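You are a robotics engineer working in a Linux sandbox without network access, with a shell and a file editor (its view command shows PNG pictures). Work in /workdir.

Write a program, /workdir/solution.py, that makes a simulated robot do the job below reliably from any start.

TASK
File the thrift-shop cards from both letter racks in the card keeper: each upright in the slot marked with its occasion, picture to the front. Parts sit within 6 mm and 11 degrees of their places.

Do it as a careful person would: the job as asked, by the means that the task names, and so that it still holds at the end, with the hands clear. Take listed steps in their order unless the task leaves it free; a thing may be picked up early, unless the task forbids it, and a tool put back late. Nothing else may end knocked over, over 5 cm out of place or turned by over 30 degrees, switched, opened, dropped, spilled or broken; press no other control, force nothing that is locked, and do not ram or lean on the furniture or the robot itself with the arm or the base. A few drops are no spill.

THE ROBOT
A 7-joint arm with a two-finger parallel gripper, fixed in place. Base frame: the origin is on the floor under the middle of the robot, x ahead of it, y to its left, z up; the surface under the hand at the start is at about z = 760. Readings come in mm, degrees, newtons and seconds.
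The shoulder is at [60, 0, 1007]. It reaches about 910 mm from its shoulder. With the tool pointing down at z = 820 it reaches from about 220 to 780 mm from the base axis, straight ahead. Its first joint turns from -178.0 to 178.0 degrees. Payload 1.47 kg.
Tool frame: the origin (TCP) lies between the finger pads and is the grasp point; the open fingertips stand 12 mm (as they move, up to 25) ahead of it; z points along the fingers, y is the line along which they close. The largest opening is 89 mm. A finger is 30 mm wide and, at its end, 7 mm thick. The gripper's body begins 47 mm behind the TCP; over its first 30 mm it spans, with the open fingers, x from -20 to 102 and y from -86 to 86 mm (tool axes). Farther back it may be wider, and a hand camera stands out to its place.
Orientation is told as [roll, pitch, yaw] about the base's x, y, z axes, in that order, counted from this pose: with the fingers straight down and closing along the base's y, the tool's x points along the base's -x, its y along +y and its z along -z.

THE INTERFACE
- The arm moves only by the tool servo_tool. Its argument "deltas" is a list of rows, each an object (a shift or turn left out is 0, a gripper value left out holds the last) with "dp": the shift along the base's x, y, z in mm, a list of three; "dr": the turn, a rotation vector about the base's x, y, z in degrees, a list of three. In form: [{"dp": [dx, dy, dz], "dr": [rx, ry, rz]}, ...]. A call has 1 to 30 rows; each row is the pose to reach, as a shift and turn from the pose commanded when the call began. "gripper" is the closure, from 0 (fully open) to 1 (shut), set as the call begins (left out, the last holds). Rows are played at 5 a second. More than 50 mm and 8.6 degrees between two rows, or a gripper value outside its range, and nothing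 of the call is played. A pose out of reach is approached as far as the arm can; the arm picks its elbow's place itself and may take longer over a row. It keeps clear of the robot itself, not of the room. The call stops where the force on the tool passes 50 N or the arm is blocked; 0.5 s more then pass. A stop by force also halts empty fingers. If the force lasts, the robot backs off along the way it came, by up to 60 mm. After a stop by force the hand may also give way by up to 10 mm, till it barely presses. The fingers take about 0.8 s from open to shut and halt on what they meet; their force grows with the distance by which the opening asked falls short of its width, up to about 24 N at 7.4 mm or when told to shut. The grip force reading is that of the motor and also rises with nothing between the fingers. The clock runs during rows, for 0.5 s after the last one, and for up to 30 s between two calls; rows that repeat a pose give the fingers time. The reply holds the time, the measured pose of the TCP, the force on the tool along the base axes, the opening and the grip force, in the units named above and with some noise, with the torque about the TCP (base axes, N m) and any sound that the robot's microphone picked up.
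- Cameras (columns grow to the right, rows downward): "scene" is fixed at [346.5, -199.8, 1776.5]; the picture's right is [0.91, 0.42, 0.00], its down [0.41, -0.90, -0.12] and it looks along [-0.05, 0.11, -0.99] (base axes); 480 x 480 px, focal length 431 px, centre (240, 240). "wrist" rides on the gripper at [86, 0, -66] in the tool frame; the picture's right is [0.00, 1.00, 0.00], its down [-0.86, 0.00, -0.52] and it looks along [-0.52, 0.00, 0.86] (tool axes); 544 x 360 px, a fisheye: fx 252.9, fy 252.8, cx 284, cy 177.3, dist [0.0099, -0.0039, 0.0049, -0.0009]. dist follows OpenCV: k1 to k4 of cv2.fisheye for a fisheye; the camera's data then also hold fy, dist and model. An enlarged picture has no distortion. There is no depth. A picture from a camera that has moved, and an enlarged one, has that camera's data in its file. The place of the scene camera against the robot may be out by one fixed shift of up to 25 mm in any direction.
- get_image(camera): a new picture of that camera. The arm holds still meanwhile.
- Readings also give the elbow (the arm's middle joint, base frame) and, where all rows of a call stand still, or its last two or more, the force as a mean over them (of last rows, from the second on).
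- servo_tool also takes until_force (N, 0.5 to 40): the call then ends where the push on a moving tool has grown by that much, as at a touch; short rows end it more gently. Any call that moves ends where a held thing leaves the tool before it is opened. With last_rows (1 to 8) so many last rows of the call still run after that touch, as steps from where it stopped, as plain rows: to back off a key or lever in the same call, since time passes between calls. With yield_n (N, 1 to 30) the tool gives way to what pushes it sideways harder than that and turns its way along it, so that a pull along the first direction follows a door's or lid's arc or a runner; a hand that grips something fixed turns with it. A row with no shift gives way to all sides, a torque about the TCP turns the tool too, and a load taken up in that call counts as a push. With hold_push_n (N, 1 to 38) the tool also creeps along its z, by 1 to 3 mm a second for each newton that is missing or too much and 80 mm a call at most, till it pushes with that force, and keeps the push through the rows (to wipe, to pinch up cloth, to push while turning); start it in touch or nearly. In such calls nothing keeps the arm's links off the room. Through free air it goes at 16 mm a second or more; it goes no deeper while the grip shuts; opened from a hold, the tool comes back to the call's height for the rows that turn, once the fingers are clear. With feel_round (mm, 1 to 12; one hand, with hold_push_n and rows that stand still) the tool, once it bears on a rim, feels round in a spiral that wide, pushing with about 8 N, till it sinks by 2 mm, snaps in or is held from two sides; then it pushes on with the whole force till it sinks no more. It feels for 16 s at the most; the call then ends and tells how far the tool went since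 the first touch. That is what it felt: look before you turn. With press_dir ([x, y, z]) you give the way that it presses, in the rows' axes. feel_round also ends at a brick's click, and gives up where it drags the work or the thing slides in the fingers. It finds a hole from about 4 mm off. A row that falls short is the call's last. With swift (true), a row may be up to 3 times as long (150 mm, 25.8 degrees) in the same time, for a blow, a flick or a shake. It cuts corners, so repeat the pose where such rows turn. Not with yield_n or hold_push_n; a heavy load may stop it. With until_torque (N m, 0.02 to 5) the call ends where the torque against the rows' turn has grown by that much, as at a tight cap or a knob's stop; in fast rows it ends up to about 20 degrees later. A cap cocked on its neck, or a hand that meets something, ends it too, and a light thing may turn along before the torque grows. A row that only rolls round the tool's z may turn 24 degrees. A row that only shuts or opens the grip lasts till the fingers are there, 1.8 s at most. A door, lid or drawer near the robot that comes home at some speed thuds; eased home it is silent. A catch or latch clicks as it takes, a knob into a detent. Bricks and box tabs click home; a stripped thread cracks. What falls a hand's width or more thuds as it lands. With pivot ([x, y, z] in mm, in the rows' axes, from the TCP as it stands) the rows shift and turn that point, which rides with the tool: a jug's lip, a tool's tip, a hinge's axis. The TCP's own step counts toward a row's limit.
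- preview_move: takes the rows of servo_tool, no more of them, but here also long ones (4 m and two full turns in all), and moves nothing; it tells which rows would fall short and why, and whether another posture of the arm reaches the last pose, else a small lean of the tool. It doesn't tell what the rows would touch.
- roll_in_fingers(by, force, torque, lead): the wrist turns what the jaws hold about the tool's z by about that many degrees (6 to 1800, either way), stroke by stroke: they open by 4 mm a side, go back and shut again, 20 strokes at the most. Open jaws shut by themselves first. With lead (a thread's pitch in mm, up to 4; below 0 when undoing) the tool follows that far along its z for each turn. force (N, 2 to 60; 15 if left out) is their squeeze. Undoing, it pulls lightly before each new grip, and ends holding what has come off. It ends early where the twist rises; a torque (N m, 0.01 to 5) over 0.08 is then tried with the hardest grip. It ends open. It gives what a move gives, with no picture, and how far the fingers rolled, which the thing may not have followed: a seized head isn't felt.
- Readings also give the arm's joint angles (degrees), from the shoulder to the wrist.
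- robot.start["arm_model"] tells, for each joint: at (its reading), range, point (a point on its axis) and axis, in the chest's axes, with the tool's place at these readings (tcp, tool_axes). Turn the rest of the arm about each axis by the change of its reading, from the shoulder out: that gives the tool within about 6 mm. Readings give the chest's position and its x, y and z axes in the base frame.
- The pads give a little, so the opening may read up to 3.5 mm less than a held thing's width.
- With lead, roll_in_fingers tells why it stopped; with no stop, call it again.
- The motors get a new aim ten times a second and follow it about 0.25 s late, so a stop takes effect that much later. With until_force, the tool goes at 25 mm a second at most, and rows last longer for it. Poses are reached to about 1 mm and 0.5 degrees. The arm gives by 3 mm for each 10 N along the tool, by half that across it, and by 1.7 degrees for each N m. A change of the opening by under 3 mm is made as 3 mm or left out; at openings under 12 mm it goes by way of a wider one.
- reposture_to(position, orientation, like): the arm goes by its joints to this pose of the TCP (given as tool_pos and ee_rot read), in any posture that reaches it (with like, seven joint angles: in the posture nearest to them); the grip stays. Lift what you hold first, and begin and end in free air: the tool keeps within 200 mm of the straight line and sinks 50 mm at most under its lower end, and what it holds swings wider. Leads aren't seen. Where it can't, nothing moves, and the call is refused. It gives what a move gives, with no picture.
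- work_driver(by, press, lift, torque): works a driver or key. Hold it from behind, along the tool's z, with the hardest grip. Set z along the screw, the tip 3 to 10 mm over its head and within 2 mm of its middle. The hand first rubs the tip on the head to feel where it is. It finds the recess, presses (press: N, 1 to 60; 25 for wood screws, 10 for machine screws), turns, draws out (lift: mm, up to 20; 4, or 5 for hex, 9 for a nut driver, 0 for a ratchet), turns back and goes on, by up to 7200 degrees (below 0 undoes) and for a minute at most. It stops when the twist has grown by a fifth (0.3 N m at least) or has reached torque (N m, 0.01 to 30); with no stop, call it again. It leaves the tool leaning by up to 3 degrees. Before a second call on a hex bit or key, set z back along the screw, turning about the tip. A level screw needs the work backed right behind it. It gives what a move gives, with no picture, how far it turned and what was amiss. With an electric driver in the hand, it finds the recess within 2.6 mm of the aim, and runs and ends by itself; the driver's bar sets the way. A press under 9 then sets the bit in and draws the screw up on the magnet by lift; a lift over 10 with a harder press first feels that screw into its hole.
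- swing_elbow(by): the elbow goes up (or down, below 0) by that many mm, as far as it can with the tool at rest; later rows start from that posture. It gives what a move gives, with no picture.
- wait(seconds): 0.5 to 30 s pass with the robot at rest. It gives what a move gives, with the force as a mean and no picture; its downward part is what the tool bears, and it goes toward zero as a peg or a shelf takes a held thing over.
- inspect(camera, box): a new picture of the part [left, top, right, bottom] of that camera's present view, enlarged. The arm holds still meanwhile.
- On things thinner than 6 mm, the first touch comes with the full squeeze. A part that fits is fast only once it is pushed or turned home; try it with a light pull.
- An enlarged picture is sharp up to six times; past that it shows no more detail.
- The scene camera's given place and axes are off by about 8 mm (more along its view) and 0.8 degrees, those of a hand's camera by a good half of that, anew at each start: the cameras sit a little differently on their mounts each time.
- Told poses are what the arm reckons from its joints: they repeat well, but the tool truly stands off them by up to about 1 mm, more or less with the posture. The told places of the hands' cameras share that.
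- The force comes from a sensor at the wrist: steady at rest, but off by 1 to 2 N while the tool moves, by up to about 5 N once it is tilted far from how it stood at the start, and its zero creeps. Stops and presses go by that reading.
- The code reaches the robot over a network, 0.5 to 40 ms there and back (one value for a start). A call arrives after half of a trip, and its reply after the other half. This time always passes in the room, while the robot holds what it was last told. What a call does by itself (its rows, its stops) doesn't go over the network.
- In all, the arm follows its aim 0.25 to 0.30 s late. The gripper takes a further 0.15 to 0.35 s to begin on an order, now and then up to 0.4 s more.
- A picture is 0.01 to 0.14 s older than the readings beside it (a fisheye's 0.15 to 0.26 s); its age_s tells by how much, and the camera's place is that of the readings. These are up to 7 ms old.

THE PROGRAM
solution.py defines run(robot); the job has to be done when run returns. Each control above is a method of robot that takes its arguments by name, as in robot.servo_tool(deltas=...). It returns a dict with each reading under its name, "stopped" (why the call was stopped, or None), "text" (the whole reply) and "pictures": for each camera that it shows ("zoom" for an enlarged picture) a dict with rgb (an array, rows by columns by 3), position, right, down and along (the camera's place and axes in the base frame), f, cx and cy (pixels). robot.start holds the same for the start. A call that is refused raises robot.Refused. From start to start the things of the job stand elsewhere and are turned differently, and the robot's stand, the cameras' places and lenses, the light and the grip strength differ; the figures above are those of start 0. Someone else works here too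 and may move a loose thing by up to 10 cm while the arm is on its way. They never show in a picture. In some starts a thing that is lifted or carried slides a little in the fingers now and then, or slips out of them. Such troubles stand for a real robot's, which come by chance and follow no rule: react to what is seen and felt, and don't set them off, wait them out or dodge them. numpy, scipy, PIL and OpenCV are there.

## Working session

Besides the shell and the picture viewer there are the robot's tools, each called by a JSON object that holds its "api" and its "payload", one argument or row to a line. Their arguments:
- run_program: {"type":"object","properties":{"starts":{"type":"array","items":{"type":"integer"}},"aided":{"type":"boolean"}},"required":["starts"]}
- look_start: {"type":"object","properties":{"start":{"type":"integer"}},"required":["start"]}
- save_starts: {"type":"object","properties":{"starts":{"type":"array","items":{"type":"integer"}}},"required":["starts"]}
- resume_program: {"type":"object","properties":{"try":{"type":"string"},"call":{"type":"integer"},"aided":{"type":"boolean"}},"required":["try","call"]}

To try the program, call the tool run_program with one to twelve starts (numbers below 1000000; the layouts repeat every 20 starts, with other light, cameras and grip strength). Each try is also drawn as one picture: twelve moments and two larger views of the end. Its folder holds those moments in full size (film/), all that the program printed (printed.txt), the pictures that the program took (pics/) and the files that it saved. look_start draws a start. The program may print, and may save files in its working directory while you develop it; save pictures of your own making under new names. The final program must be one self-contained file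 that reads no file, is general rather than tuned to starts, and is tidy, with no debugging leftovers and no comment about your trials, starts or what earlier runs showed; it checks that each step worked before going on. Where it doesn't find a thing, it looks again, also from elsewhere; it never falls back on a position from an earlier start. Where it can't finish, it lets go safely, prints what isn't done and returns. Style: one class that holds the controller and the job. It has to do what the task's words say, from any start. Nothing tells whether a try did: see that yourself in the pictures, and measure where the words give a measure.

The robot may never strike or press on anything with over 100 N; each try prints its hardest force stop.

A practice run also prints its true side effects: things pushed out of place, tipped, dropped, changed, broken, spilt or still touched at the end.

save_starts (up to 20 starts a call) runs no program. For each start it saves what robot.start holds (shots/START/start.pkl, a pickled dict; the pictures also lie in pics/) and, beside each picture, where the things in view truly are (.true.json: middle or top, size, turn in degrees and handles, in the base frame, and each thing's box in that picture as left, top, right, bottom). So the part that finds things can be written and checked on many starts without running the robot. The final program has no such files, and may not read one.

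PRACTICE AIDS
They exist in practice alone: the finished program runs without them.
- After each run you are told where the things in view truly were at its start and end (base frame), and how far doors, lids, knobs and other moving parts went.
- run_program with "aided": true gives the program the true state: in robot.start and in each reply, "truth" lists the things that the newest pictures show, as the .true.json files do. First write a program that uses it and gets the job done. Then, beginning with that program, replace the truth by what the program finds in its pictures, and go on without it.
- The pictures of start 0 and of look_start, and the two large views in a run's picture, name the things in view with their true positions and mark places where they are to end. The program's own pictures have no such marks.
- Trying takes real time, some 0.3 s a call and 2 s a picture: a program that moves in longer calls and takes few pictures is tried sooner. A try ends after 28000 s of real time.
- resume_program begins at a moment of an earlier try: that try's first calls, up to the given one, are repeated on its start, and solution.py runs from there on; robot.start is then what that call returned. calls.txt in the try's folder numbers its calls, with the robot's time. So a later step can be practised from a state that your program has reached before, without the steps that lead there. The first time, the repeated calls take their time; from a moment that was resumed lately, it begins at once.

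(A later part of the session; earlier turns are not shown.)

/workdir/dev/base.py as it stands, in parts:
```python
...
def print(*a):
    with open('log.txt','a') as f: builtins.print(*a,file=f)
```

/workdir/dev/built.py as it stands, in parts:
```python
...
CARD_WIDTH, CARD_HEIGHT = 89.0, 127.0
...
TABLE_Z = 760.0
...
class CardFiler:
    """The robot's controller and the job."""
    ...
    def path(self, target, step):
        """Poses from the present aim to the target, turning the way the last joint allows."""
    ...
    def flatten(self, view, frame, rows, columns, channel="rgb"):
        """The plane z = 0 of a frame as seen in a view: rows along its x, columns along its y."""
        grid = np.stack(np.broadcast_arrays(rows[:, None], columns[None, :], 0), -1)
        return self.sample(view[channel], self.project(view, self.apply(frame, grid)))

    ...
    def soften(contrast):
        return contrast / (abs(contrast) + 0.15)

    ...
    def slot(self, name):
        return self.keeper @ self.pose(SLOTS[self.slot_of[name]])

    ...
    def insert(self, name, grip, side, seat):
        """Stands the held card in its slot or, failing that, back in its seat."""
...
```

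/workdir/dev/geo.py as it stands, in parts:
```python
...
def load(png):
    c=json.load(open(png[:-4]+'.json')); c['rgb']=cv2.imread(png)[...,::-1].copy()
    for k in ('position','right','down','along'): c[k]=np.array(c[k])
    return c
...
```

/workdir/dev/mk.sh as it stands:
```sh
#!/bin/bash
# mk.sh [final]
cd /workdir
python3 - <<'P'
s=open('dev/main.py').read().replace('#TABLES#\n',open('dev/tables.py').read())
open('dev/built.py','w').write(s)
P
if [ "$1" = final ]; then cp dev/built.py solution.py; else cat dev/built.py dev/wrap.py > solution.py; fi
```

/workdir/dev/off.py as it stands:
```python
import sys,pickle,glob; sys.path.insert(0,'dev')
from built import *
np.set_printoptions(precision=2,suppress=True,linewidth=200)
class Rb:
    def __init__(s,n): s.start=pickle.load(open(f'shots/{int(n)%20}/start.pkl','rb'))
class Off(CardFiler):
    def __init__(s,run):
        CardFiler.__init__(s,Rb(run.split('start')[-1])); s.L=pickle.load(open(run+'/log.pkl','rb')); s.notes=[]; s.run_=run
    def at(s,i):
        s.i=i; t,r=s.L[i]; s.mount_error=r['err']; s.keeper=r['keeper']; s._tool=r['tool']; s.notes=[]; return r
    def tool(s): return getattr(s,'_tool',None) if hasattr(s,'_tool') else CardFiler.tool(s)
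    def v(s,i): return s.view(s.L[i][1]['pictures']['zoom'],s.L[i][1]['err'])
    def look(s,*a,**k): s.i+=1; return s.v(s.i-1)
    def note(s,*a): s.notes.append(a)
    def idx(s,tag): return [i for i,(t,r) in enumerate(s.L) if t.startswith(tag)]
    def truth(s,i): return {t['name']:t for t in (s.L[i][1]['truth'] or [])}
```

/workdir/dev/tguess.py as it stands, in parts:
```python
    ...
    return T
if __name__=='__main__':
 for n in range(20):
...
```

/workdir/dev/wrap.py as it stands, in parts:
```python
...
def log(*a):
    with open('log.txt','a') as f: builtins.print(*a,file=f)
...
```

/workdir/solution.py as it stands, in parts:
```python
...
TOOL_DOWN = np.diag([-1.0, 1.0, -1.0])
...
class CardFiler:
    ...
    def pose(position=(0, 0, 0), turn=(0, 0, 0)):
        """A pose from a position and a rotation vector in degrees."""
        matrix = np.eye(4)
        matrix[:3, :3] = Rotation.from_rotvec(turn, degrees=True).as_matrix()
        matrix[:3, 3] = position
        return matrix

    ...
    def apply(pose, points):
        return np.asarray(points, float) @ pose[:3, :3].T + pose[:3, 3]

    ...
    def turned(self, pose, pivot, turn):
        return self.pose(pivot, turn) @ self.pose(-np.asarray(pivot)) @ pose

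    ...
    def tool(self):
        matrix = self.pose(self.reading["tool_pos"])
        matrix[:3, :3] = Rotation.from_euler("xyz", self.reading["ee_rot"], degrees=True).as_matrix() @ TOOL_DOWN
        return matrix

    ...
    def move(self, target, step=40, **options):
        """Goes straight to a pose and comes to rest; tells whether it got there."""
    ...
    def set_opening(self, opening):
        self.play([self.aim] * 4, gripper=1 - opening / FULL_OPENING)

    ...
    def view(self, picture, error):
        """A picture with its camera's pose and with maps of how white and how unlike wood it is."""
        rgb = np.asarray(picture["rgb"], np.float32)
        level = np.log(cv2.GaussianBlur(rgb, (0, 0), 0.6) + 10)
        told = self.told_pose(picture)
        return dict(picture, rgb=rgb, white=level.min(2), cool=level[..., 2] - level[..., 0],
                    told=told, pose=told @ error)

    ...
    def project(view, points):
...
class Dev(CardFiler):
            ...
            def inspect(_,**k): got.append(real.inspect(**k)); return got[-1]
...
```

View /workdir/pics/m.png

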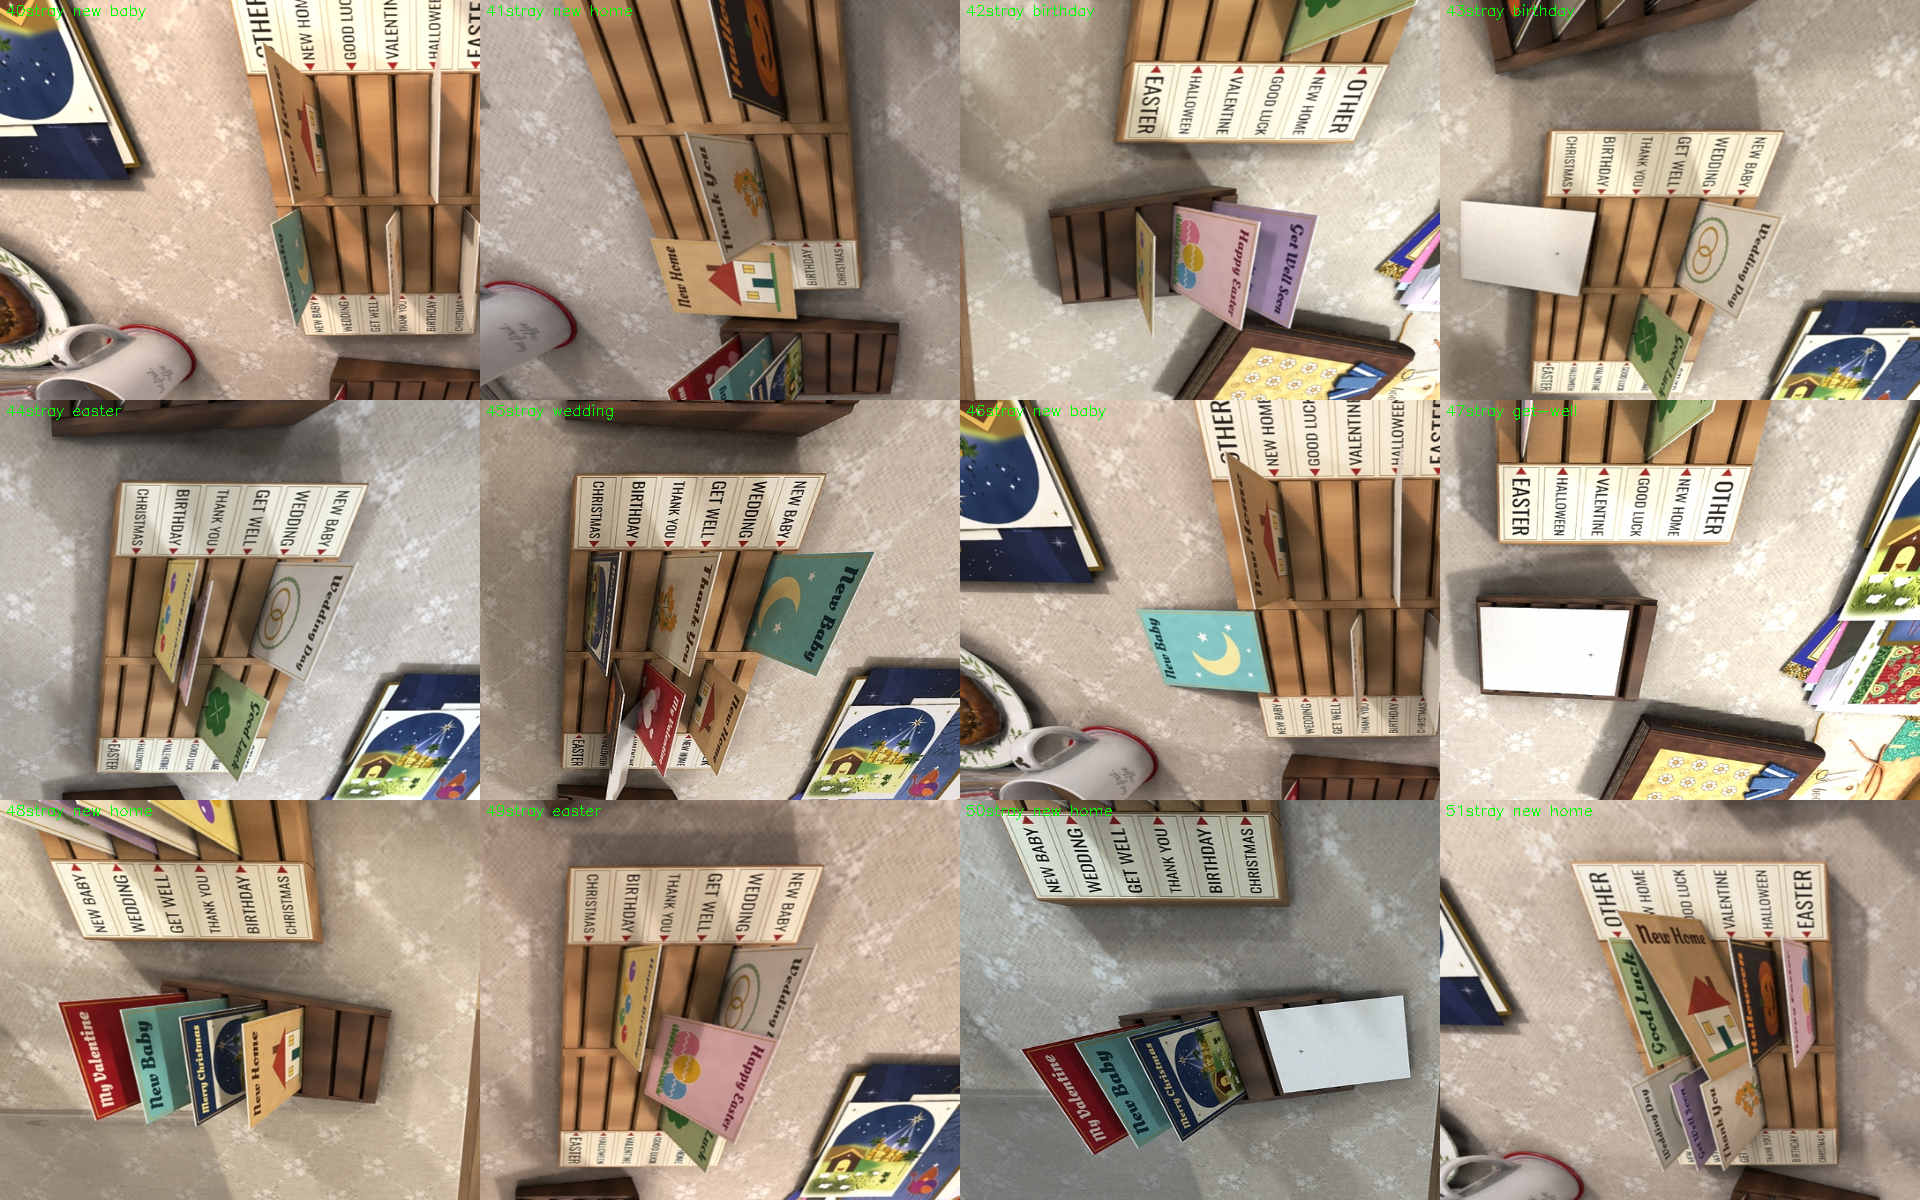

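```bash
cd /workdir
bash dev/mk.sh; cat >> solution.py <<'E'

def run(robot):
    d=Dev(robot); out=[]
    print(robot.start['arm_model'])
    d.move(d.pose((420,-150,1150))@d.pose(turn=(0,0,0))@np.block([[TOOL_DOWN,np.zeros((3,1))],[np.zeros((1,3)),np.ones((1,1))]]))
    for turn in ((0,45,0),(0,-45,0),(0,-80,0)):
        r=robot.preview_move(deltas=[{'dp':[-40,100,-340],'dr':list(turn)}]); print(turn,{k:v for k,v in r.items() if k!='pictures'})
    r=robot.preview_move(deltas=[{'dp':[0,0,-100]},{'dp':[500,100,-340]}]); print({k:v for k,v in r.items() if k!='pictures'})
    base=d.pose((400,-220,1200))@np.block([[TOOL_DOWN,np.zeros((3,1))],[np.zeros((1,3)),np.ones((1,1))]])
    for spin in (0,90):
        t=d.turned(base@d.pose(turn=(0,0,spin)),base[:3,3],(-90,0,0))
        print(d.move(t),d.reading['joint angles'])
        for o in (0,25,50):
            d.set_opening(o)
            p=robot.get_image(camera='scene')['pictures']['scene']; v=d.view(p,np.eye(4))
            c=d.project(v,d.apply(d.tool(),(0,0,-110)))
            z=robot.inspect(camera='scene',box=[int(c[0]-130),int(c[1]-130),int(c[0]+130),int(c[1]+130)])['pictures']['zoom']
            out.append((d.tool(),o,z))
    pickle.dump(out,open('hand.pkl','wb'))
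E
```

```text
(no output)
```

{"api": "run_program", "payload": {
  "starts": [0],
  "aided": true
}}

```text
start 0: the program ran to its end; ended at 21 s after 27 calls; force stops 0; side effects: none; picture: runs/012_start0/film.png
truly, at the start (base frame, mm): small halloween card middle [396.0, 145.0, 829.0], turned -98.0 degrees; small thank-you card middle [426.0, 141.0, 835.0], turned -98.0 degrees; small new home card middle [456.0, 137.0, 841.0], turned -98.0 degrees; small christmas card middle [485.0, 132.0, 847.0], turned -98.0 degrees; small new baby card middle [515.0, 128.0, 853.0], turned -98.0 degrees; small valentine card middle [545.0, 124.0, 859.0], turned -98.0 degrees; small wedding card middle [367.0, -406.0, 829.0], turned -81.0 degrees; small good luck card middle [397.0, -401.0, 835.0], turned -81.0 degrees; small birthday card middle [427.0, -397.0, 841.0], turned -81.0 degrees; small easter card middle [456.0, -392.0, 847.0], turned -81.0 degrees; small get-well card middle [486.0, -388.0, 853.0], turned -81.0 degrees; short letter rack middle [421.0, -397.0, 786.0], turned -81.0 degrees; card keeper middle [480.0, -140.0, 776.0], turned -90.0 degrees
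truly, at the end (base frame, mm): small halloween card middle [396.0, 145.0, 829.0], turned -98.0 degrees; small thank-you card middle [426.0, 141.0, 835.0], turned -98.0 degrees; small new home card middle [456.0, 137.0, 841.0], turned -98.0 degrees; small christmas card middle [485.0, 132.0, 847.0], turned -98.0 degrees; small new baby card middle [515.0, 128.0, 853.0], turned -98.0 degrees; small valentine card middle [545.0, 124.0, 859.0], turned -98.0 degrees; small wedding card middle [367.0, -406.0, 829.0], turned -81.0 degrees; small good luck card middle [397.0, -401.0, 835.0], turned -81.0 degrees; small birthday card middle [427.0, -397.0, 841.0], turned -81.0 degrees; small easter card middle [456.0, -392.0, 847.0], turned -81.0 degrees; small get-well card middle [486.0, -388.0, 853.0], turned -81.0 degrees; card keeper middle [480.0, -140.0, 776.0], turned -90.0 degrees
'size': [107.0, 152.0, 52.0], 'yaw': -81.0, 'tilt': 0, 'foot_top_z': [760.0, 812.0]}]}
{'stopped': None, 'text': 'would fall short: row 2 (row 2: joint 7 at its end (1 is at the shoulder); short by 170.0 mm and 0.0 degrees; no clear posture reaches the last pose from here)', 'would fall short': 'row 2 (row 2: joint 7 at its end (1 is at the shoulder); short by 170.0 mm and 0.0 degrees; no clear posture reaches the last pose from here)', 'truth': [{'name': 'small halloween card', 'centre': [396.0, 145.0, 829.0], 'size': [89.0, 1.0, 127.0], 'yaw': -98.0, 'tilt': 6, 'foot_top_z': [766.0, 892.0]}, {'name': 'small thank-you card', 'centre': [426.0, 141.0, 835.0], 'size': [89.0, 1.0, 127.0], 'yaw': -98.0, 'tilt': 6, 'foot_top_z': [772.0, 898.0]}, {'name': 'small new home card', 'centre': [456.0, 137.0, 841.0], 'size': [89.0, 1.0, 127.0], 'yaw': -98.0, 'tilt': 6, 'foot_top_z': [778.0, 904.0]}, {'name':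 'small christmas card', 'centre': [485.0, 132.0, 847.0], 'size': [89.0, 1.0, 127.0], 'yaw': -98.0, 'tilt': 6, 'foot_top_z': [784.0, 910.0]}, {'name': 'small new baby card', 'centre': [515.0, 128.0, 853.0], 'size': [89.0, 1.0, 127.0], 'yaw': -98.0, 'tilt': 6, 'foot_top_z': [790.0, 916.0]}, {'name': 'small valentine card', 'centre': [545.0, 124.0, 859.0], 'size': [89.0, 1.0, 127.0], 'yaw': -98.0, 'tilt': 6, 'foot_top_z': [796.0, 922.0]}, {'name': 'small wedding card', 'centre': [367.0, -406.0, 829.0], 'size': [89.0, 1.0, 127.0], 'yaw': -81.0, 'tilt': 6, 'foot_top_z': [766.0, 892.0]}, {'name': 'small good luck card', 'centre': [397.0, -401.0, 835.0], 'size': [89.0, 1.0, 127.0], 'yaw': -81.0, 'tilt': 6, 'foot_top_z': [772.0, 898.0]}, {'name': 'small birthday card', 'centre': [427.0, -397.0, 841.0], 'size': [89.0, 1.0, 127.0], 'yaw': -81.0, 'tilt': 6, 'foot_top_z': [778.0, 904.0]}, {'name': 'small easter card', 'centre': [456.0, -392.0, 847.0], 'size': [89.0, 1.0, 127.0], 'yaw': -81.0, 'tilt': 6, 'foot_top_z': [784.0, 910.0]}, {'name': 'small get-well card', 'centre': [486.0, -388.0, 853.0], 'size': [89.0, 1.0, 127.0], 'yaw': -81.0, 'tilt': 6, 'foot_top_z': [790.0, 916.0]}, {'name': 'card keeper', 'centre': [480.0, -140.0, 776.0], 'size': [316.0, 186.0, 33.0], 'yaw': -90.0, 'tilt': 0, 'foot_top_z': [760.0, 793.0]}, {'name': 'short letter rack', 'centre': [421.0, -397.0, 786.0], 'size': [107.0, 152.0, 52.0], 'yaw': -81.0, 'tilt': 0, 'foot_top_z': [760.0, 812.0]}]}
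True [-84.8, -70.9, 56.6, 143.6, -34.2, 35.1, 175.6]
False [-76.5, -64.8, 30.0, 162.3, -40.2, -16.0, 164.8]
```

```bash
cd /workdir; sed "s/'truth'.*//" runs/012_start0/printed.txt | cut -c1-1200; cat runs/012_start0/moves.txt | cut -c1-260; python3 - <<'E'
import sys; sys.path.insert(0,'dev')
from off import *
f=Off('runs/011_start40')
ims=[]
for tool,o,z in pickle.load(open('runs/012_start0/hand.pkl','rb')):
    v=f.view(z,np.eye(4))
    # plane of tool z & most horizontal of x,y
    k=0 if abs(tool[2,0])<abs(tool[2,1]) else 1
    F=np.eye(4); F[:3,0]=tool[:3,2]; F[:3,1]=tool[:3,k]; F[:3,2]=np.cross(F[:3,0],F[:3,1]); F[:3,3]=tool[:3,3]
    rows=np.arange(-280,50,0.6); cols=np.arange(-130,130,0.6)
    i=f.flatten(v,F,rows,cols)[...,::-1].astype(np.uint8).copy()
    for a in range(-250,50,50): y=int((a+280)/.6); cv2.line(i,(0,y),(999,y),(0,255,0),1); cv2.putText(i,str(a),(0,y-2),0,.4,(0,0,255))
    for a in range(-100,130,50): x=int((a+130)/.6); cv2.line(i,(x,0),(x,999),(0,255,0),1); cv2.putText(i,'xy'[k]+str(a),(x,10),0,.4,(0,0,255))
    ims.append(i)
cv2.imwrite('pics/m.png',np.hstack([ims[k] for k in (0,1,2,3)]))
E
```

```text
{'at': [-35.65, -13.94, -3.72, 108.97, -0.92, 84.91, 140.85], 'range': [[-175.0, 175.0], [-116.0, 118.0], [-175.0, 175.0], [-3.0, 181.0], [-175.0, 175.0], [-95.0, 178.0], [-175.0, 175.0]], 'point': [[60.0, 0.0, 0.0], [60.0, 0.0, 0.0], [2.7, 41.1, 284.4], [42.0, 8.7, 297.0], [311.0, -212.1, 344.0], [311.0, -212.1, 344.0], [369.9, -260.1, 247.0]], 'axis': [[0.0, 0.0, 1.0], [0.5829, 0.8125, 0.0], [-0.1957, 0.1404, 0.9706], [0.6328, 0.7742, 0.0156], [0.7721, -0.6293, -0.0881], [0.6318, 0.7752, -0.0003], [0.0002, -0.0006, -1.0]], 'slides': [False, False, False, False, False, False, False], 'tcp': [369.9, -260.2, 97.2], 'tool_axes': [[-1.0, 0.0006,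 -0.0002], [0.0006, 1.0, -0.0006], [0.0002, -0.0006, -1.0]]}
(0, 45, 0) {'stopped': None, 'text': 'every row is in reach', 'every row is in reach': '', 
(0, -45, 0) {'stopped': None, 'text': "would fall short: row 1 (row 1: the arm would meet the robot's body; short by 74.0 mm and 10.0 degrees; another posture of the arm reaches the last pose)", 'would fall short': "row 1 (row 1: the arm would meet the robot's body; short by 74.0 mm and 10.0 degrees; another posture of the arm reaches the last pose)", 
(0, -80, 0) {'stopped': None, 'text': "would fall short: row 1 (row 1: the arm would meet the robot's body; short by 143.0 mm and 32.0 degrees; no clear posture reaches the last pose from here; it does with the tool turned by [2.0, 11.0, 10.0] degrees about the base axes)", 'would fall short': "row 1 (row 1: the arm would meet the robot's body; short by 143.0 mm and 32.0 degrees; no clear posture reaches the last pose from here; it does with the tool turned by [2.0, 11.0, 10.0] degrees about the base axes)", 
{'stopped': None, 'text': 'would fall short: row 2 (row 2: joint 7 at its end (1 is at the shoulder); short by 170.0 mm and 0.0 degrees; no clear posture reaches the last pose from here)', 'would fall short': 'row 2 (row 2: joint 7 at its end (1 is at the shoulder); short by 170.0 mm and 0.0 degrees; no clear posture reaches the last pose from here)', 
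True [-84.8, -70.9, 56.6, 143.6, -34.2, 35.1, 175.6]
False [-76.5, -64.8, 30.0, 162.3, -40.2, -16.0, 164.8]
1.8 6 {} [419.8, -149.9, 1150.3] [0.0, 0.0, 0.0] err [ 0.2  0.1 -0.3] [0. 0. 0.] [-0.1, -0.1, -0.1] 89.0 [-30.0, -15.1, 6.0, 102.3, 1.5, 92.7, 155.9] 501 None
5.2 14 {} [400.0, -220.1, 1199.7] [-90.0, -0.1, 0.0] err [0.  0.3 0.1] [ 0.  -0.   0.1] [0.0, 0.5, 0.2] 89.0 [-84.8, -70.9, 56.6, 143.6, -34.2, 35.1, 175.6] 316 None
7.5 4 {'gripper': 1.0} [400.1, -220.0, 1199.8] [-90.1, -0.1, 0.0] err [-0.1  0.2  0. ] [0.1 0.  0.1] [0.0, 0.6, 0.2] 0.0 [-84.8, -70.9, 56.6, 143.5, -34.2, 35.1, 175.6] 316 None
9.5 4 {'gripper': 0.7191011235955056} [400.1, -220.0, 1199.8] [-90.1, -0.1, 0.0] err [-0.1  0.2  0. ] [0.1 0.  0.1] [0.0, 0.4, 0.1] 25.0 [-84.8, -70.9, 56.6, 143.5, -34.2, 35.1, 175.6] 316 None
11.6 4 {'gripper': 0.4382022471910112} [400.1, -220.0, 1199.8] [-90.1, -0.1, 0.0] err [-0.1  0.2  0. ] [0.1 0.  0.1] [0.0, 0.4, 0.2] 49.9 [-84.8, -70.9, 56.6, 143.5, -34.2, 35.1, 175.6] 316 None
13.4 54 {} [399.4, -220.0, 1199.8] [-86.6, -9.0, 36.7] err [ 0.2 -0.6  0. ] [-33.09 -23.62 -78.98] [-0.4, 0.2, -0.1] 49.9 [-76.4, -64.8, 30.0, 162.3, -40.2, -16.0, 164.8] 316 None
14.1 48 {} [399.4, -220.0, 1200.2] [-86.7, -9.0, 36.7] err [-0.2 -0.6  0. ] [-33.01 -23.69 -78.95] [-0.4, 0.4, 0.2] 49.9 [-76.5, -64.7, 30.0, 162.3, -40.2, -16.0, 164.8] 316 None
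14.9 48 {} [399.4, -220.0, 1200.2] [-86.7, -9.0, 36.7] err [-0.2 -0.6  0. ] [-33.01 -23.69 -78.95] [-0.4, 0.4, 0.1] 49.9 [-76.5, -64.8, 30.0, 162.3, -40.2, -16.0, 164.8] 316 None
17.0 4 {'gripper': 1.0} [399.4, -220.0, 1200.2] [-86.7, -9.0, 36.7] err [-0.  0. -0.] [-0. -0.  0.] [-0.4, 0.3, 0.1] 0.0 [-76.5, -64.8, 30.0, 162.3, -40.2, -16.0, 164.8] 216 None
18.9 4 {'gripper': 0.7191011235955056} [399.4, -220.0, 1200.2] [-86.7, -9.0, 36.7] err [-0.  0. -0.] [-0. -0.  0.] [-0.4, 0.5, 0.3] 25.0 [-76.5, -64.8, 30.0, 162.3, -40.2, -16.0, 164.8] 216 None
20.9 4 {'gripper': 0.4382022471910112} [399.4, -220.0, 1200.2] [-86.7, -9.0, 36.7] err [-0.  0. -0.] [-0. -0.  0.] [-0.3, 0.4, 0.2] 49.9 [-76.5, -64.8, 30.0, 162.3, -40.2, -16.0, 164.8] 216 None
```

View /workdir/pics/m.png

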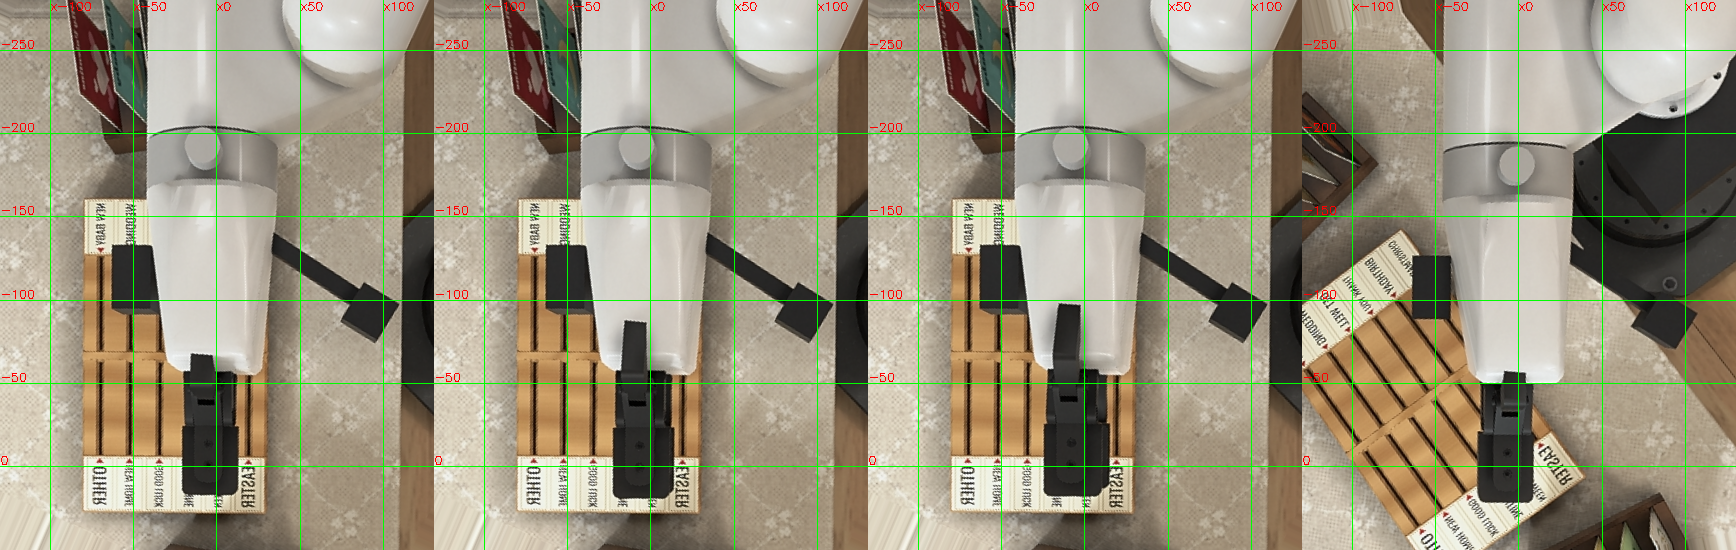

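```bash
cd /workdir; python3 - <<'E'
s=open('solution.py').read()
i=s.rindex('def run(robot):')
s=s[:i]+'''def run(robot):
    d=Dev(robot); out=[]
    base=d.pose((400,-220,1200))@np.block([[TOOL_DOWN,np.zeros((3,1))],[np.zeros((1,3)),np.ones((1,1))]])
    d.move(base@d.pose(turn=(0,0,-90)))
    for spin in (-90,):
        t=d.turned(base@d.pose(turn=(0,0,spin)),base[:3,3],(-90,0,0))
        print(d.move(t),d.reading['joint angles'])
        for o in (0,18,45,89):
            d.set_opening(o)
            p=robot.get_image(camera='scene')['pictures']['scene']; v=d.view(p,np.eye(4))
            c=d.project(v,d.apply(d.tool(),(0,0,-110)))
            z=robot.inspect(camera='scene',box=[int(c[0]-130),int(c[1]-130),int(c[0]+130),int(c[1]+130)])['pictures']['zoom']
            out.append((d.tool(),o,z))
    pickle.dump(out,open('hand.pkl','wb'))
'''
open('solution.py','w').write(s)
E
```

```text
(no output)
```

{"api": "run_program", "payload": {
  "starts": [0],
  "aided": true
}}

```text
start 0: the program ran to its end; ended at 16 s after 14 calls; force stops 0; side effects: none; picture: runs/013_start0/film.png
truly, at the start (base frame, mm): small halloween card middle [396.0, 145.0, 829.0], turned -98.0 degrees; small thank-you card middle [426.0, 141.0, 835.0], turned -98.0 degrees; small new home card middle [456.0, 137.0, 841.0], turned -98.0 degrees; small christmas card middle [485.0, 132.0, 847.0], turned -98.0 degrees; small new baby card middle [515.0, 128.0, 853.0], turned -98.0 degrees; small valentine card middle [545.0, 124.0, 859.0], turned -98.0 degrees; small wedding card middle [367.0, -406.0, 829.0], turned -81.0 degrees; small good luck card middle [397.0, -401.0, 835.0], turned -81.0 degrees; small birthday card middle [427.0, -397.0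, 841.0], turned -81.0 degrees; small easter card middle [456.0, -392.0, 847.0], turned -81.0 degrees; small get-well card middle [486.0, -388.0, 853.0], turned -81.0 degrees; short letter rack middle [421.0, -397.0, 786.0], turned -81.0 degrees; card keeper middle [480.0, -140.0, 776.0], turned -90.0 degrees
truly, at the end (base frame, mm): small christmas card middle [485.0, 132.0, 847.0], turned -98.0 degrees; small new baby card middle [515.0, 128.0, 853.0], turned -98.0 degrees; small valentine card middle [545.0, 124.0, 859.0], turned -98.0 degrees; small wedding card middle [367.0, -406.0, 829.0], turned -81.0 degrees; small good luck card middle [397.0, -401.0, 835.0], turned -81.0 degrees; small birthday card middle [427.0, -397.0, 841.0], turned -81.0 degrees; small easter card middle [456.0, -392.0, 847.0], turned -81.0 degrees; small get-well card middle [486.0, -388.0, 853.0], turned -81.0 degrees; card keeper middle [480.0, -140.0, 776.0], turned -90.0 degrees
True [-39.0, -31.8, 34.2, 138.6, -77.3, 75.0, 111.4]
```

```bash
cd /workdir; python3 - <<'E'
import sys; sys.path.insert(0,'dev')
from off import *
f=Off('runs/011_start40')
ims=[]
for tool,o,z in pickle.load(open('runs/013_start0/hand.pkl','rb')):
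    v=f.view(z,np.eye(4))
    k=0 if abs(tool[2,0])<abs(tool[2,1]) else 1
    F=np.eye(4); F[:3,0]=tool[:3,2]; F[:3,1]=tool[:3,k]; F[:3,2]=np.cross(F[:3,0],F[:3,1]); F[:3,3]=tool[:3,3]
    rows=np.arange(-210,40,0.4); cols=np.arange(-100,100,0.4)
    i=(255*(f.flatten(v,F,rows,cols)[...,::-1]/255)**0.7).astype(np.uint8).copy()
    for a in range(-200,50,25): y=int((a+210)/.4); cv2.line(i,(0,y),(999,y),(0,255,0),1); cv2.putText(i,str(a),(0,y-2),0,.4,(0,0,255))
    for a in range(-75,100,25): x=int((a+100)/.4); cv2.line(i,(x,0),(x,999),(0,255,0),1); cv2.putText(i,'xy'[k]+str(a),(x,10),0,.4,(0,0,255))
    ims.append(i)
cv2.imwrite('pics/m.png',np.hstack([ims[k] for k in (0,1,2,3)]))
E
```

```text
(no output)
```

View /workdir/pics/m.png

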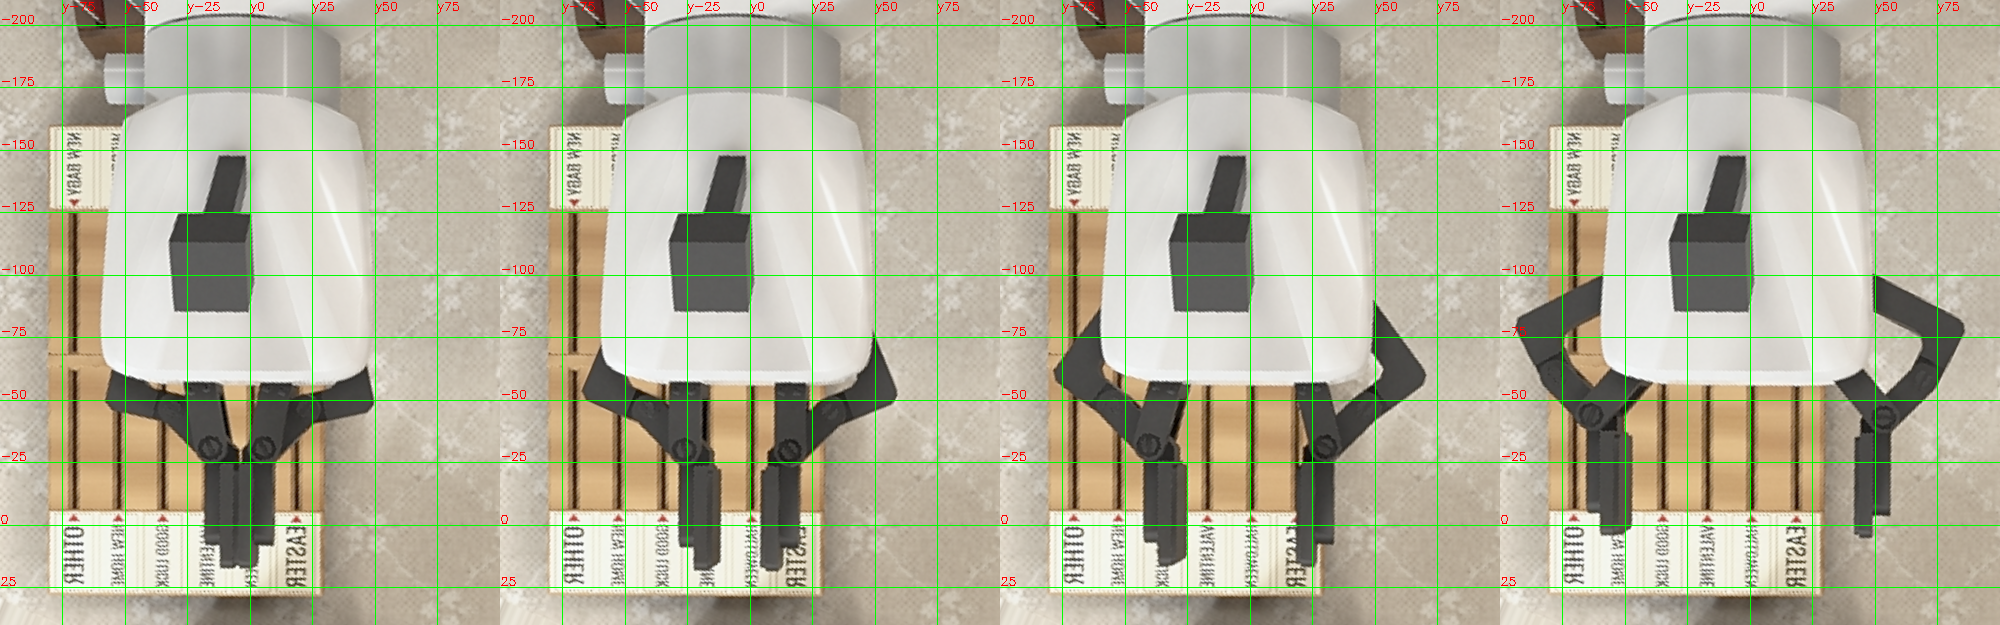

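```bash
cd /workdir
cat > dev/stray.py <<'E'
from off import *
import time
class S(Off):
    def view(self, picture, error):
        v=Off.view(self,picture,error)
        level=np.log(cv2.GaussianBlur(v['rgb'],(0,0),0.6)+10)
        dy,dx=np.gradient(level,axis=(0,1))
        v['level']=level
        v['slopes']=cv2.GaussianBlur(np.dstack([(dx*dx).sum(2),(dx*dy).sum(2),(dy*dy).sum(2)]),(0,0),0.8)
        return v
    def sample(self,image,pixels):
        sh=pixels.shape[:-1]; p=pixels.reshape(-1,sh[-1],2)
        out=np.concatenate([CardFiler.sample(image,p[k:k+30000]) for k in range(0,len(p),30000)])
        return out.reshape(sh+image.shape[2:])
    def in_view(self,view,points,cards):
        pixels=self.project(view,points)
        seen=((pixels>0)&(pixels<view['rgb'].shape[1::-1])).all(-1)
        for card in cards:
            inverse=np.linalg.inv(card)
            eye,local=self.apply(inverse,view['pose'][:3,3]),self.apply(inverse,points)
            share=eye[0]/(eye[0]-local[...,0])
            hit=eye[1:]+share[...,None]*(local[...,1:]-eye[1:])-(0,CARD_HEIGHT/2)
            seen&=~((0<share)&(share<1.005)&(abs(hit)<(CARD_WIDTH/2+1,CARD_HEIGHT/2+1)).all(-1))
        return seen
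    def edge_strength(self,view,points):
        pixels=self.project(view,points)
        x,y=np.moveaxis(pixels[...,-1:,:]-pixels[...,:1,:],-1,0)
        xx,xy,yy=np.moveaxis(self.sample(view['slopes'],pixels),-1,0)
        across=(xx*y*y-2*xy*x*y+yy*x*x)/(x*x+y*y+1e-9)
        return self.soften(2*np.sqrt(np.clip(across-4*(xx+yy-across),0,None)))
    def find_lines(self,views,cards):
        rays=[]
        for view in views:
            ends=np.concatenate([cv2.createLineSegmentDetector().detect(np.uint8(np.clip(60*view['level'][...,c]-120,0,255)))[0] for c in (0,2)]).reshape(-1,2,2)+0.5
            ends=ends[np.argsort(-np.linalg.norm(ends[:,1]-ends[:,0],axis=1))[:200]]
            rays.append(np.dstack([(ends-(view['cx'],view['cy']))/view['f'],np.ones(ends.shape[:2])])@view['pose'][:3,:3].T)
        lines=[]
        for i,view in enumerate(views):
            eye=view['pose'][:3,3]; C=[];I=[]
            for j,other in enumerate(views):
                if i==j: continue
                normal=np.cross(rays[j][:,0],rays[j][:,1])
                reach=(normal@(other['pose'][:3,3]-eye))[None,:,None]/np.einsum('aek,bk->abe',rays[i],normal)
                ends=eye+reach[...,None]*rays[i][:,None]
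                length=np.linalg.norm(ends[:,:,1]-ends[:,:,0],axis=-1)
                mid=ends.mean(2)-other['pose'][:3,3]; mid/=np.linalg.norm(mid,axis=-1,keepdims=True)
                u=rays[j]/np.linalg.norm(rays[j],axis=-1,keepdims=True)
                near=np.linalg.norm(mid-u.mean(1),axis=-1)<np.linalg.norm(u[:,1]-u[:,0],axis=-1)*0.7
                ok=(abs(ends[...,2]-TABLE_Z-95)<100).all(-1)&(length<135)&(length>12)&near
                C.append(ends[ok]); I.append(np.nonzero(ok)[0])
            C=np.concatenate(C); I=np.concatenate(I)
            points=C[:,:1]+np.linspace(0.05,0.95,8)[:,None]*(C[:,1:]-C[:,:1])
            score=sum(((self.edge_strength(v,points)-0.25)*self.in_view(v,points,cards)).mean(1) for v in views)/len(views)
            order=np.argsort(-score); best=order[np.unique(I[order],return_index=True)[1]]
            lines.append(C[best[score[best]>0.06]])
        return np.concatenate(lines)
    def frames(self,lines):
        mid=lines.mean(1); d=lines[:,1]-lines[:,0]; d/=np.linalg.norm(d,axis=1,keepdims=True)
        a,b=np.nonzero(abs(d@d.T)<0.07)
        gap=mid[b]-mid[a]
        up=d[a]*-np.sign((gap*d[a]).sum(1,keepdims=True)); left=d[b]*np.sign((gap*d[b]).sum(1,keepdims=True))
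        back=np.cross(left,up); back/=np.linalg.norm(back,axis=1,keepdims=True); left=np.cross(up,back)
        local=np.stack([(gap*k).sum(1) for k in (back,left,up)],1)
        ok=(abs(local[:,0])<2.5)&(local[:,1]<CARD_WIDTH-5)&(-local[:,2]<CARD_HEIGHT-5)
        cards=np.tile(np.eye(4),(len(a),1,1)); cards[:,:3,:3]=np.stack([back,left,up],2)
        cards[:,:3,3]=mid[a]+up*local[:,2:]+left*CARD_WIDTH/2
        return cards[ok]
    RIM=np.array([np.linspace(a,b,14)[1:-1] for a,b in zip([(0,-44.5,0),(0,44.5,0),(0,44.5,127),(0,-44.5,127)],[(0,44.5,0),(0,44.5,127),(0,-44.5,127),(0,-44.5,0)])])
    def spread(self,cards,points):
        return np.einsum('nij,...j->n...i',cards[:,:3,:3],points)+cards[:,:3,3].reshape(-1,*[1]*(points.ndim-1),3)
    def rate_rims(self,views,cards,others):
        points=self.spread(cards,self.RIM)
        return sum(((self.edge_strength(v,points)-0.25)*self.in_view(v,points,others)).mean((1,2)) for v in views)/len(views)-(points[...,2].min((1,2))<TABLE_Z-4)
    def polish(self,rate,card,sizes=(2.5,2,1.5,1,0.7,0.5,0.3)):
        rng=np.random.default_rng(0); c=self.pose((0,0,CARD_HEIGHT/2))
        for size in sizes:
            steps=rng.normal(0,size,(120,6))*(rng.random((120,6))<0.6); steps[0]=0
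            T=np.tile(np.eye(4),(120,1,1)); T[:,:3,:3]=Rotation.from_rotvec(steps[:,3:],degrees=True).as_matrix(); T[:,:3,3]=steps[:,:3]
            trials=card@c@T@np.linalg.inv(c); s=rate(trials); card=trials[np.argmax(s)]
        return card,s.max()
def load(run):
    f=S(run); st=pickle.load(open(glob.glob(run+'/state*.pkl')[0],'rb')); I=f.idx('stray'); f.at(I[0]); f.slot_of=st['slot_of']
    views=[f.v(i) for i in I]; T={}
    for i in range(len(f.L)): T.update(f.truth(i))
    known=[]
    for k,t in T.items():
        if k.startswith('small') and k!=f"small {st['name']} card":
            n=k[6:-5]
            if n in st['filed']: seat=f.slot(n)
            else: seat=f.pose(t['centre'],(0,0,t['yaw']+90))@f.pose((-5.5,0,-63.2))
            leans=np.array([f.turned(seat,f.apply(seat,(0,0,11)),seat[:3,1]*a) for a in np.arange(-7,7.1,.5)])
            known.append(leans[np.argmax(f.rate_rims(views,leans,[]))])
    return f,st,views,known,T[f"small {st['name']} card"]
def draw(f,v,cards,lines=()):
    i=v['rgb'][...,::-1].astype(np.uint8).copy()
    for l in lines: p=f.project(v,l); cv2.line(i,tuple(p[0].astype(int)),tuple(p[1].astype(int)),(255,0,0),1)
    for k,c in enumerate(cards): cv2.polylines(i,[f.project(v,f.apply(c,[(0,-44.5,0),(0,44.5,0),(0,44.5,127),(0,0,127),(0,0,117),(0,0,127),(0,-44.5,127)])).round().astype(np.int32)],True,(0,255,0) if k==0 else (0,0,255),1)
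    return i
if __name__=='__main__':
  ims=[]
  for run in sys.argv[1:]:
    f,st,views,known,t=load(run); t0=time.time()
    lines=f.find_lines(views,known); cards=f.frames(lines); t1=time.time()
    s=f.rate_rims(views,cards,known); o=np.argsort(-s); cen=f.spread(cards,np.array([0,0,63.5]))
    keep=[]
    for k in o:
        if all(np.linalg.norm(cen[k]-cen[j])>6 for j in keep): keep.append(k)
        if len(keep)==6: break
    P=sorted([f.polish(lambda c:f.rate_rims(views,c,known),cards[k]) for k in keep],key=lambda p:-p[1])
    print(run[-2:],st['name'],len(lines),len(cards),round(t1-t0,1),round(time.time()-t1,1),[(round(float(p[1]),2),round(float(np.linalg.norm(f.apply(p[0],(0,0,63.5))-t['centre'])),1)) for p in P])
    ims.append(cv2.resize(draw(f,views[0],[p[0] for p in P[:2]]),(480,480)))
  while len(ims)%4: ims.append(0*ims[0])
  cv2.imwrite('pics/m.png',np.vstack([np.hstack(ims[k:k+4]) for k in range(0,len(ims),4)]))
E
nproc; python3 dev/stray.py runs/011*
```

```text
2
40 new baby 1342 24608 6.4 15.2 [(0.42, 2.0), (0.4, 7.7), (0.4, 8.4), (0.33, 245.3), (0.32, 154.2), (0.31, 123.4)]
41 new home 1358 37329 5.4 18.6 [(0.43, 2.5), (0.38, 138.5), (0.38, 144.8), (0.38, 153.6), (0.37, 138.8), (0.34, 101.8)]
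42 birthday 1299 21209 4.6 12.8 [(0.43, 45.1), (0.42, 1.8), (0.42, 1.7), (0.42, 2.0), (0.41, 45.2), (0.33, 74.7)]
43 birthday 1342 20813 4.6 10.7 [(0.54, 1.9), (0.36, 152.7), (0.34, 112.6), (0.33, 112.7), (0.33, 165.9), (0.32, 130.2)]
44 easter 1348 23006 4.5 12.0 [(0.54, 3.6), (0.54, 3.3), (0.32, 83.1), (0.32, 65.1), (0.32, 54.5), (0.31, 89.3)]
45 wedding 1349 25532 5.2 16.4 [(0.46, 2.2), (0.41, 168.5), (0.4, 153.3), (0.38, 169.7), (0.37, 151.6), (0.35, 65.8)]
46 new baby 1334 22283 5.7 13.1 [(0.5, 3.3), (0.35, 162.7), (0.35, 269.9), (0.35, 272.7), (0.32, 107.1), (0.32, 125.8)]
47 get-well 1338 19542 4.3 10.7 [(0.65, 1.7), (0.65, 1.7), (0.65, 2.0), (0.65, 2.0), (0.65, 2.5), (0.6, 5.0)]
48 new home 1337 31562 6.3 18.0 [(0.51, 5.0), (0.51, 5.1), (0.42, 33.0), (0.42, 18.7), (0.38, 93.0), (0.35, 63.1)]
49 easter 1342 19634 4.4 10.5 [(0.46, 0.7), (0.41, 5.1), (0.3, 75.1), (0.3, 73.5), (0.29, 86.6), (0.29, 106.1)]
50 new home 1258 29079 5.8 15.5 [(0.64, 1.9), (0.63, 2.1), (0.43, 123.8), (0.38, 181.4), (0.32, 151.9), (0.31, 36.7)]
51 new home 1346 16956 7.5 11.7 [(0.41, 1.5), (0.41, 2.9), (0.31, 106.8), (0.3, 38.9), (0.3, 41.3), (0.29, 44.4)]
```

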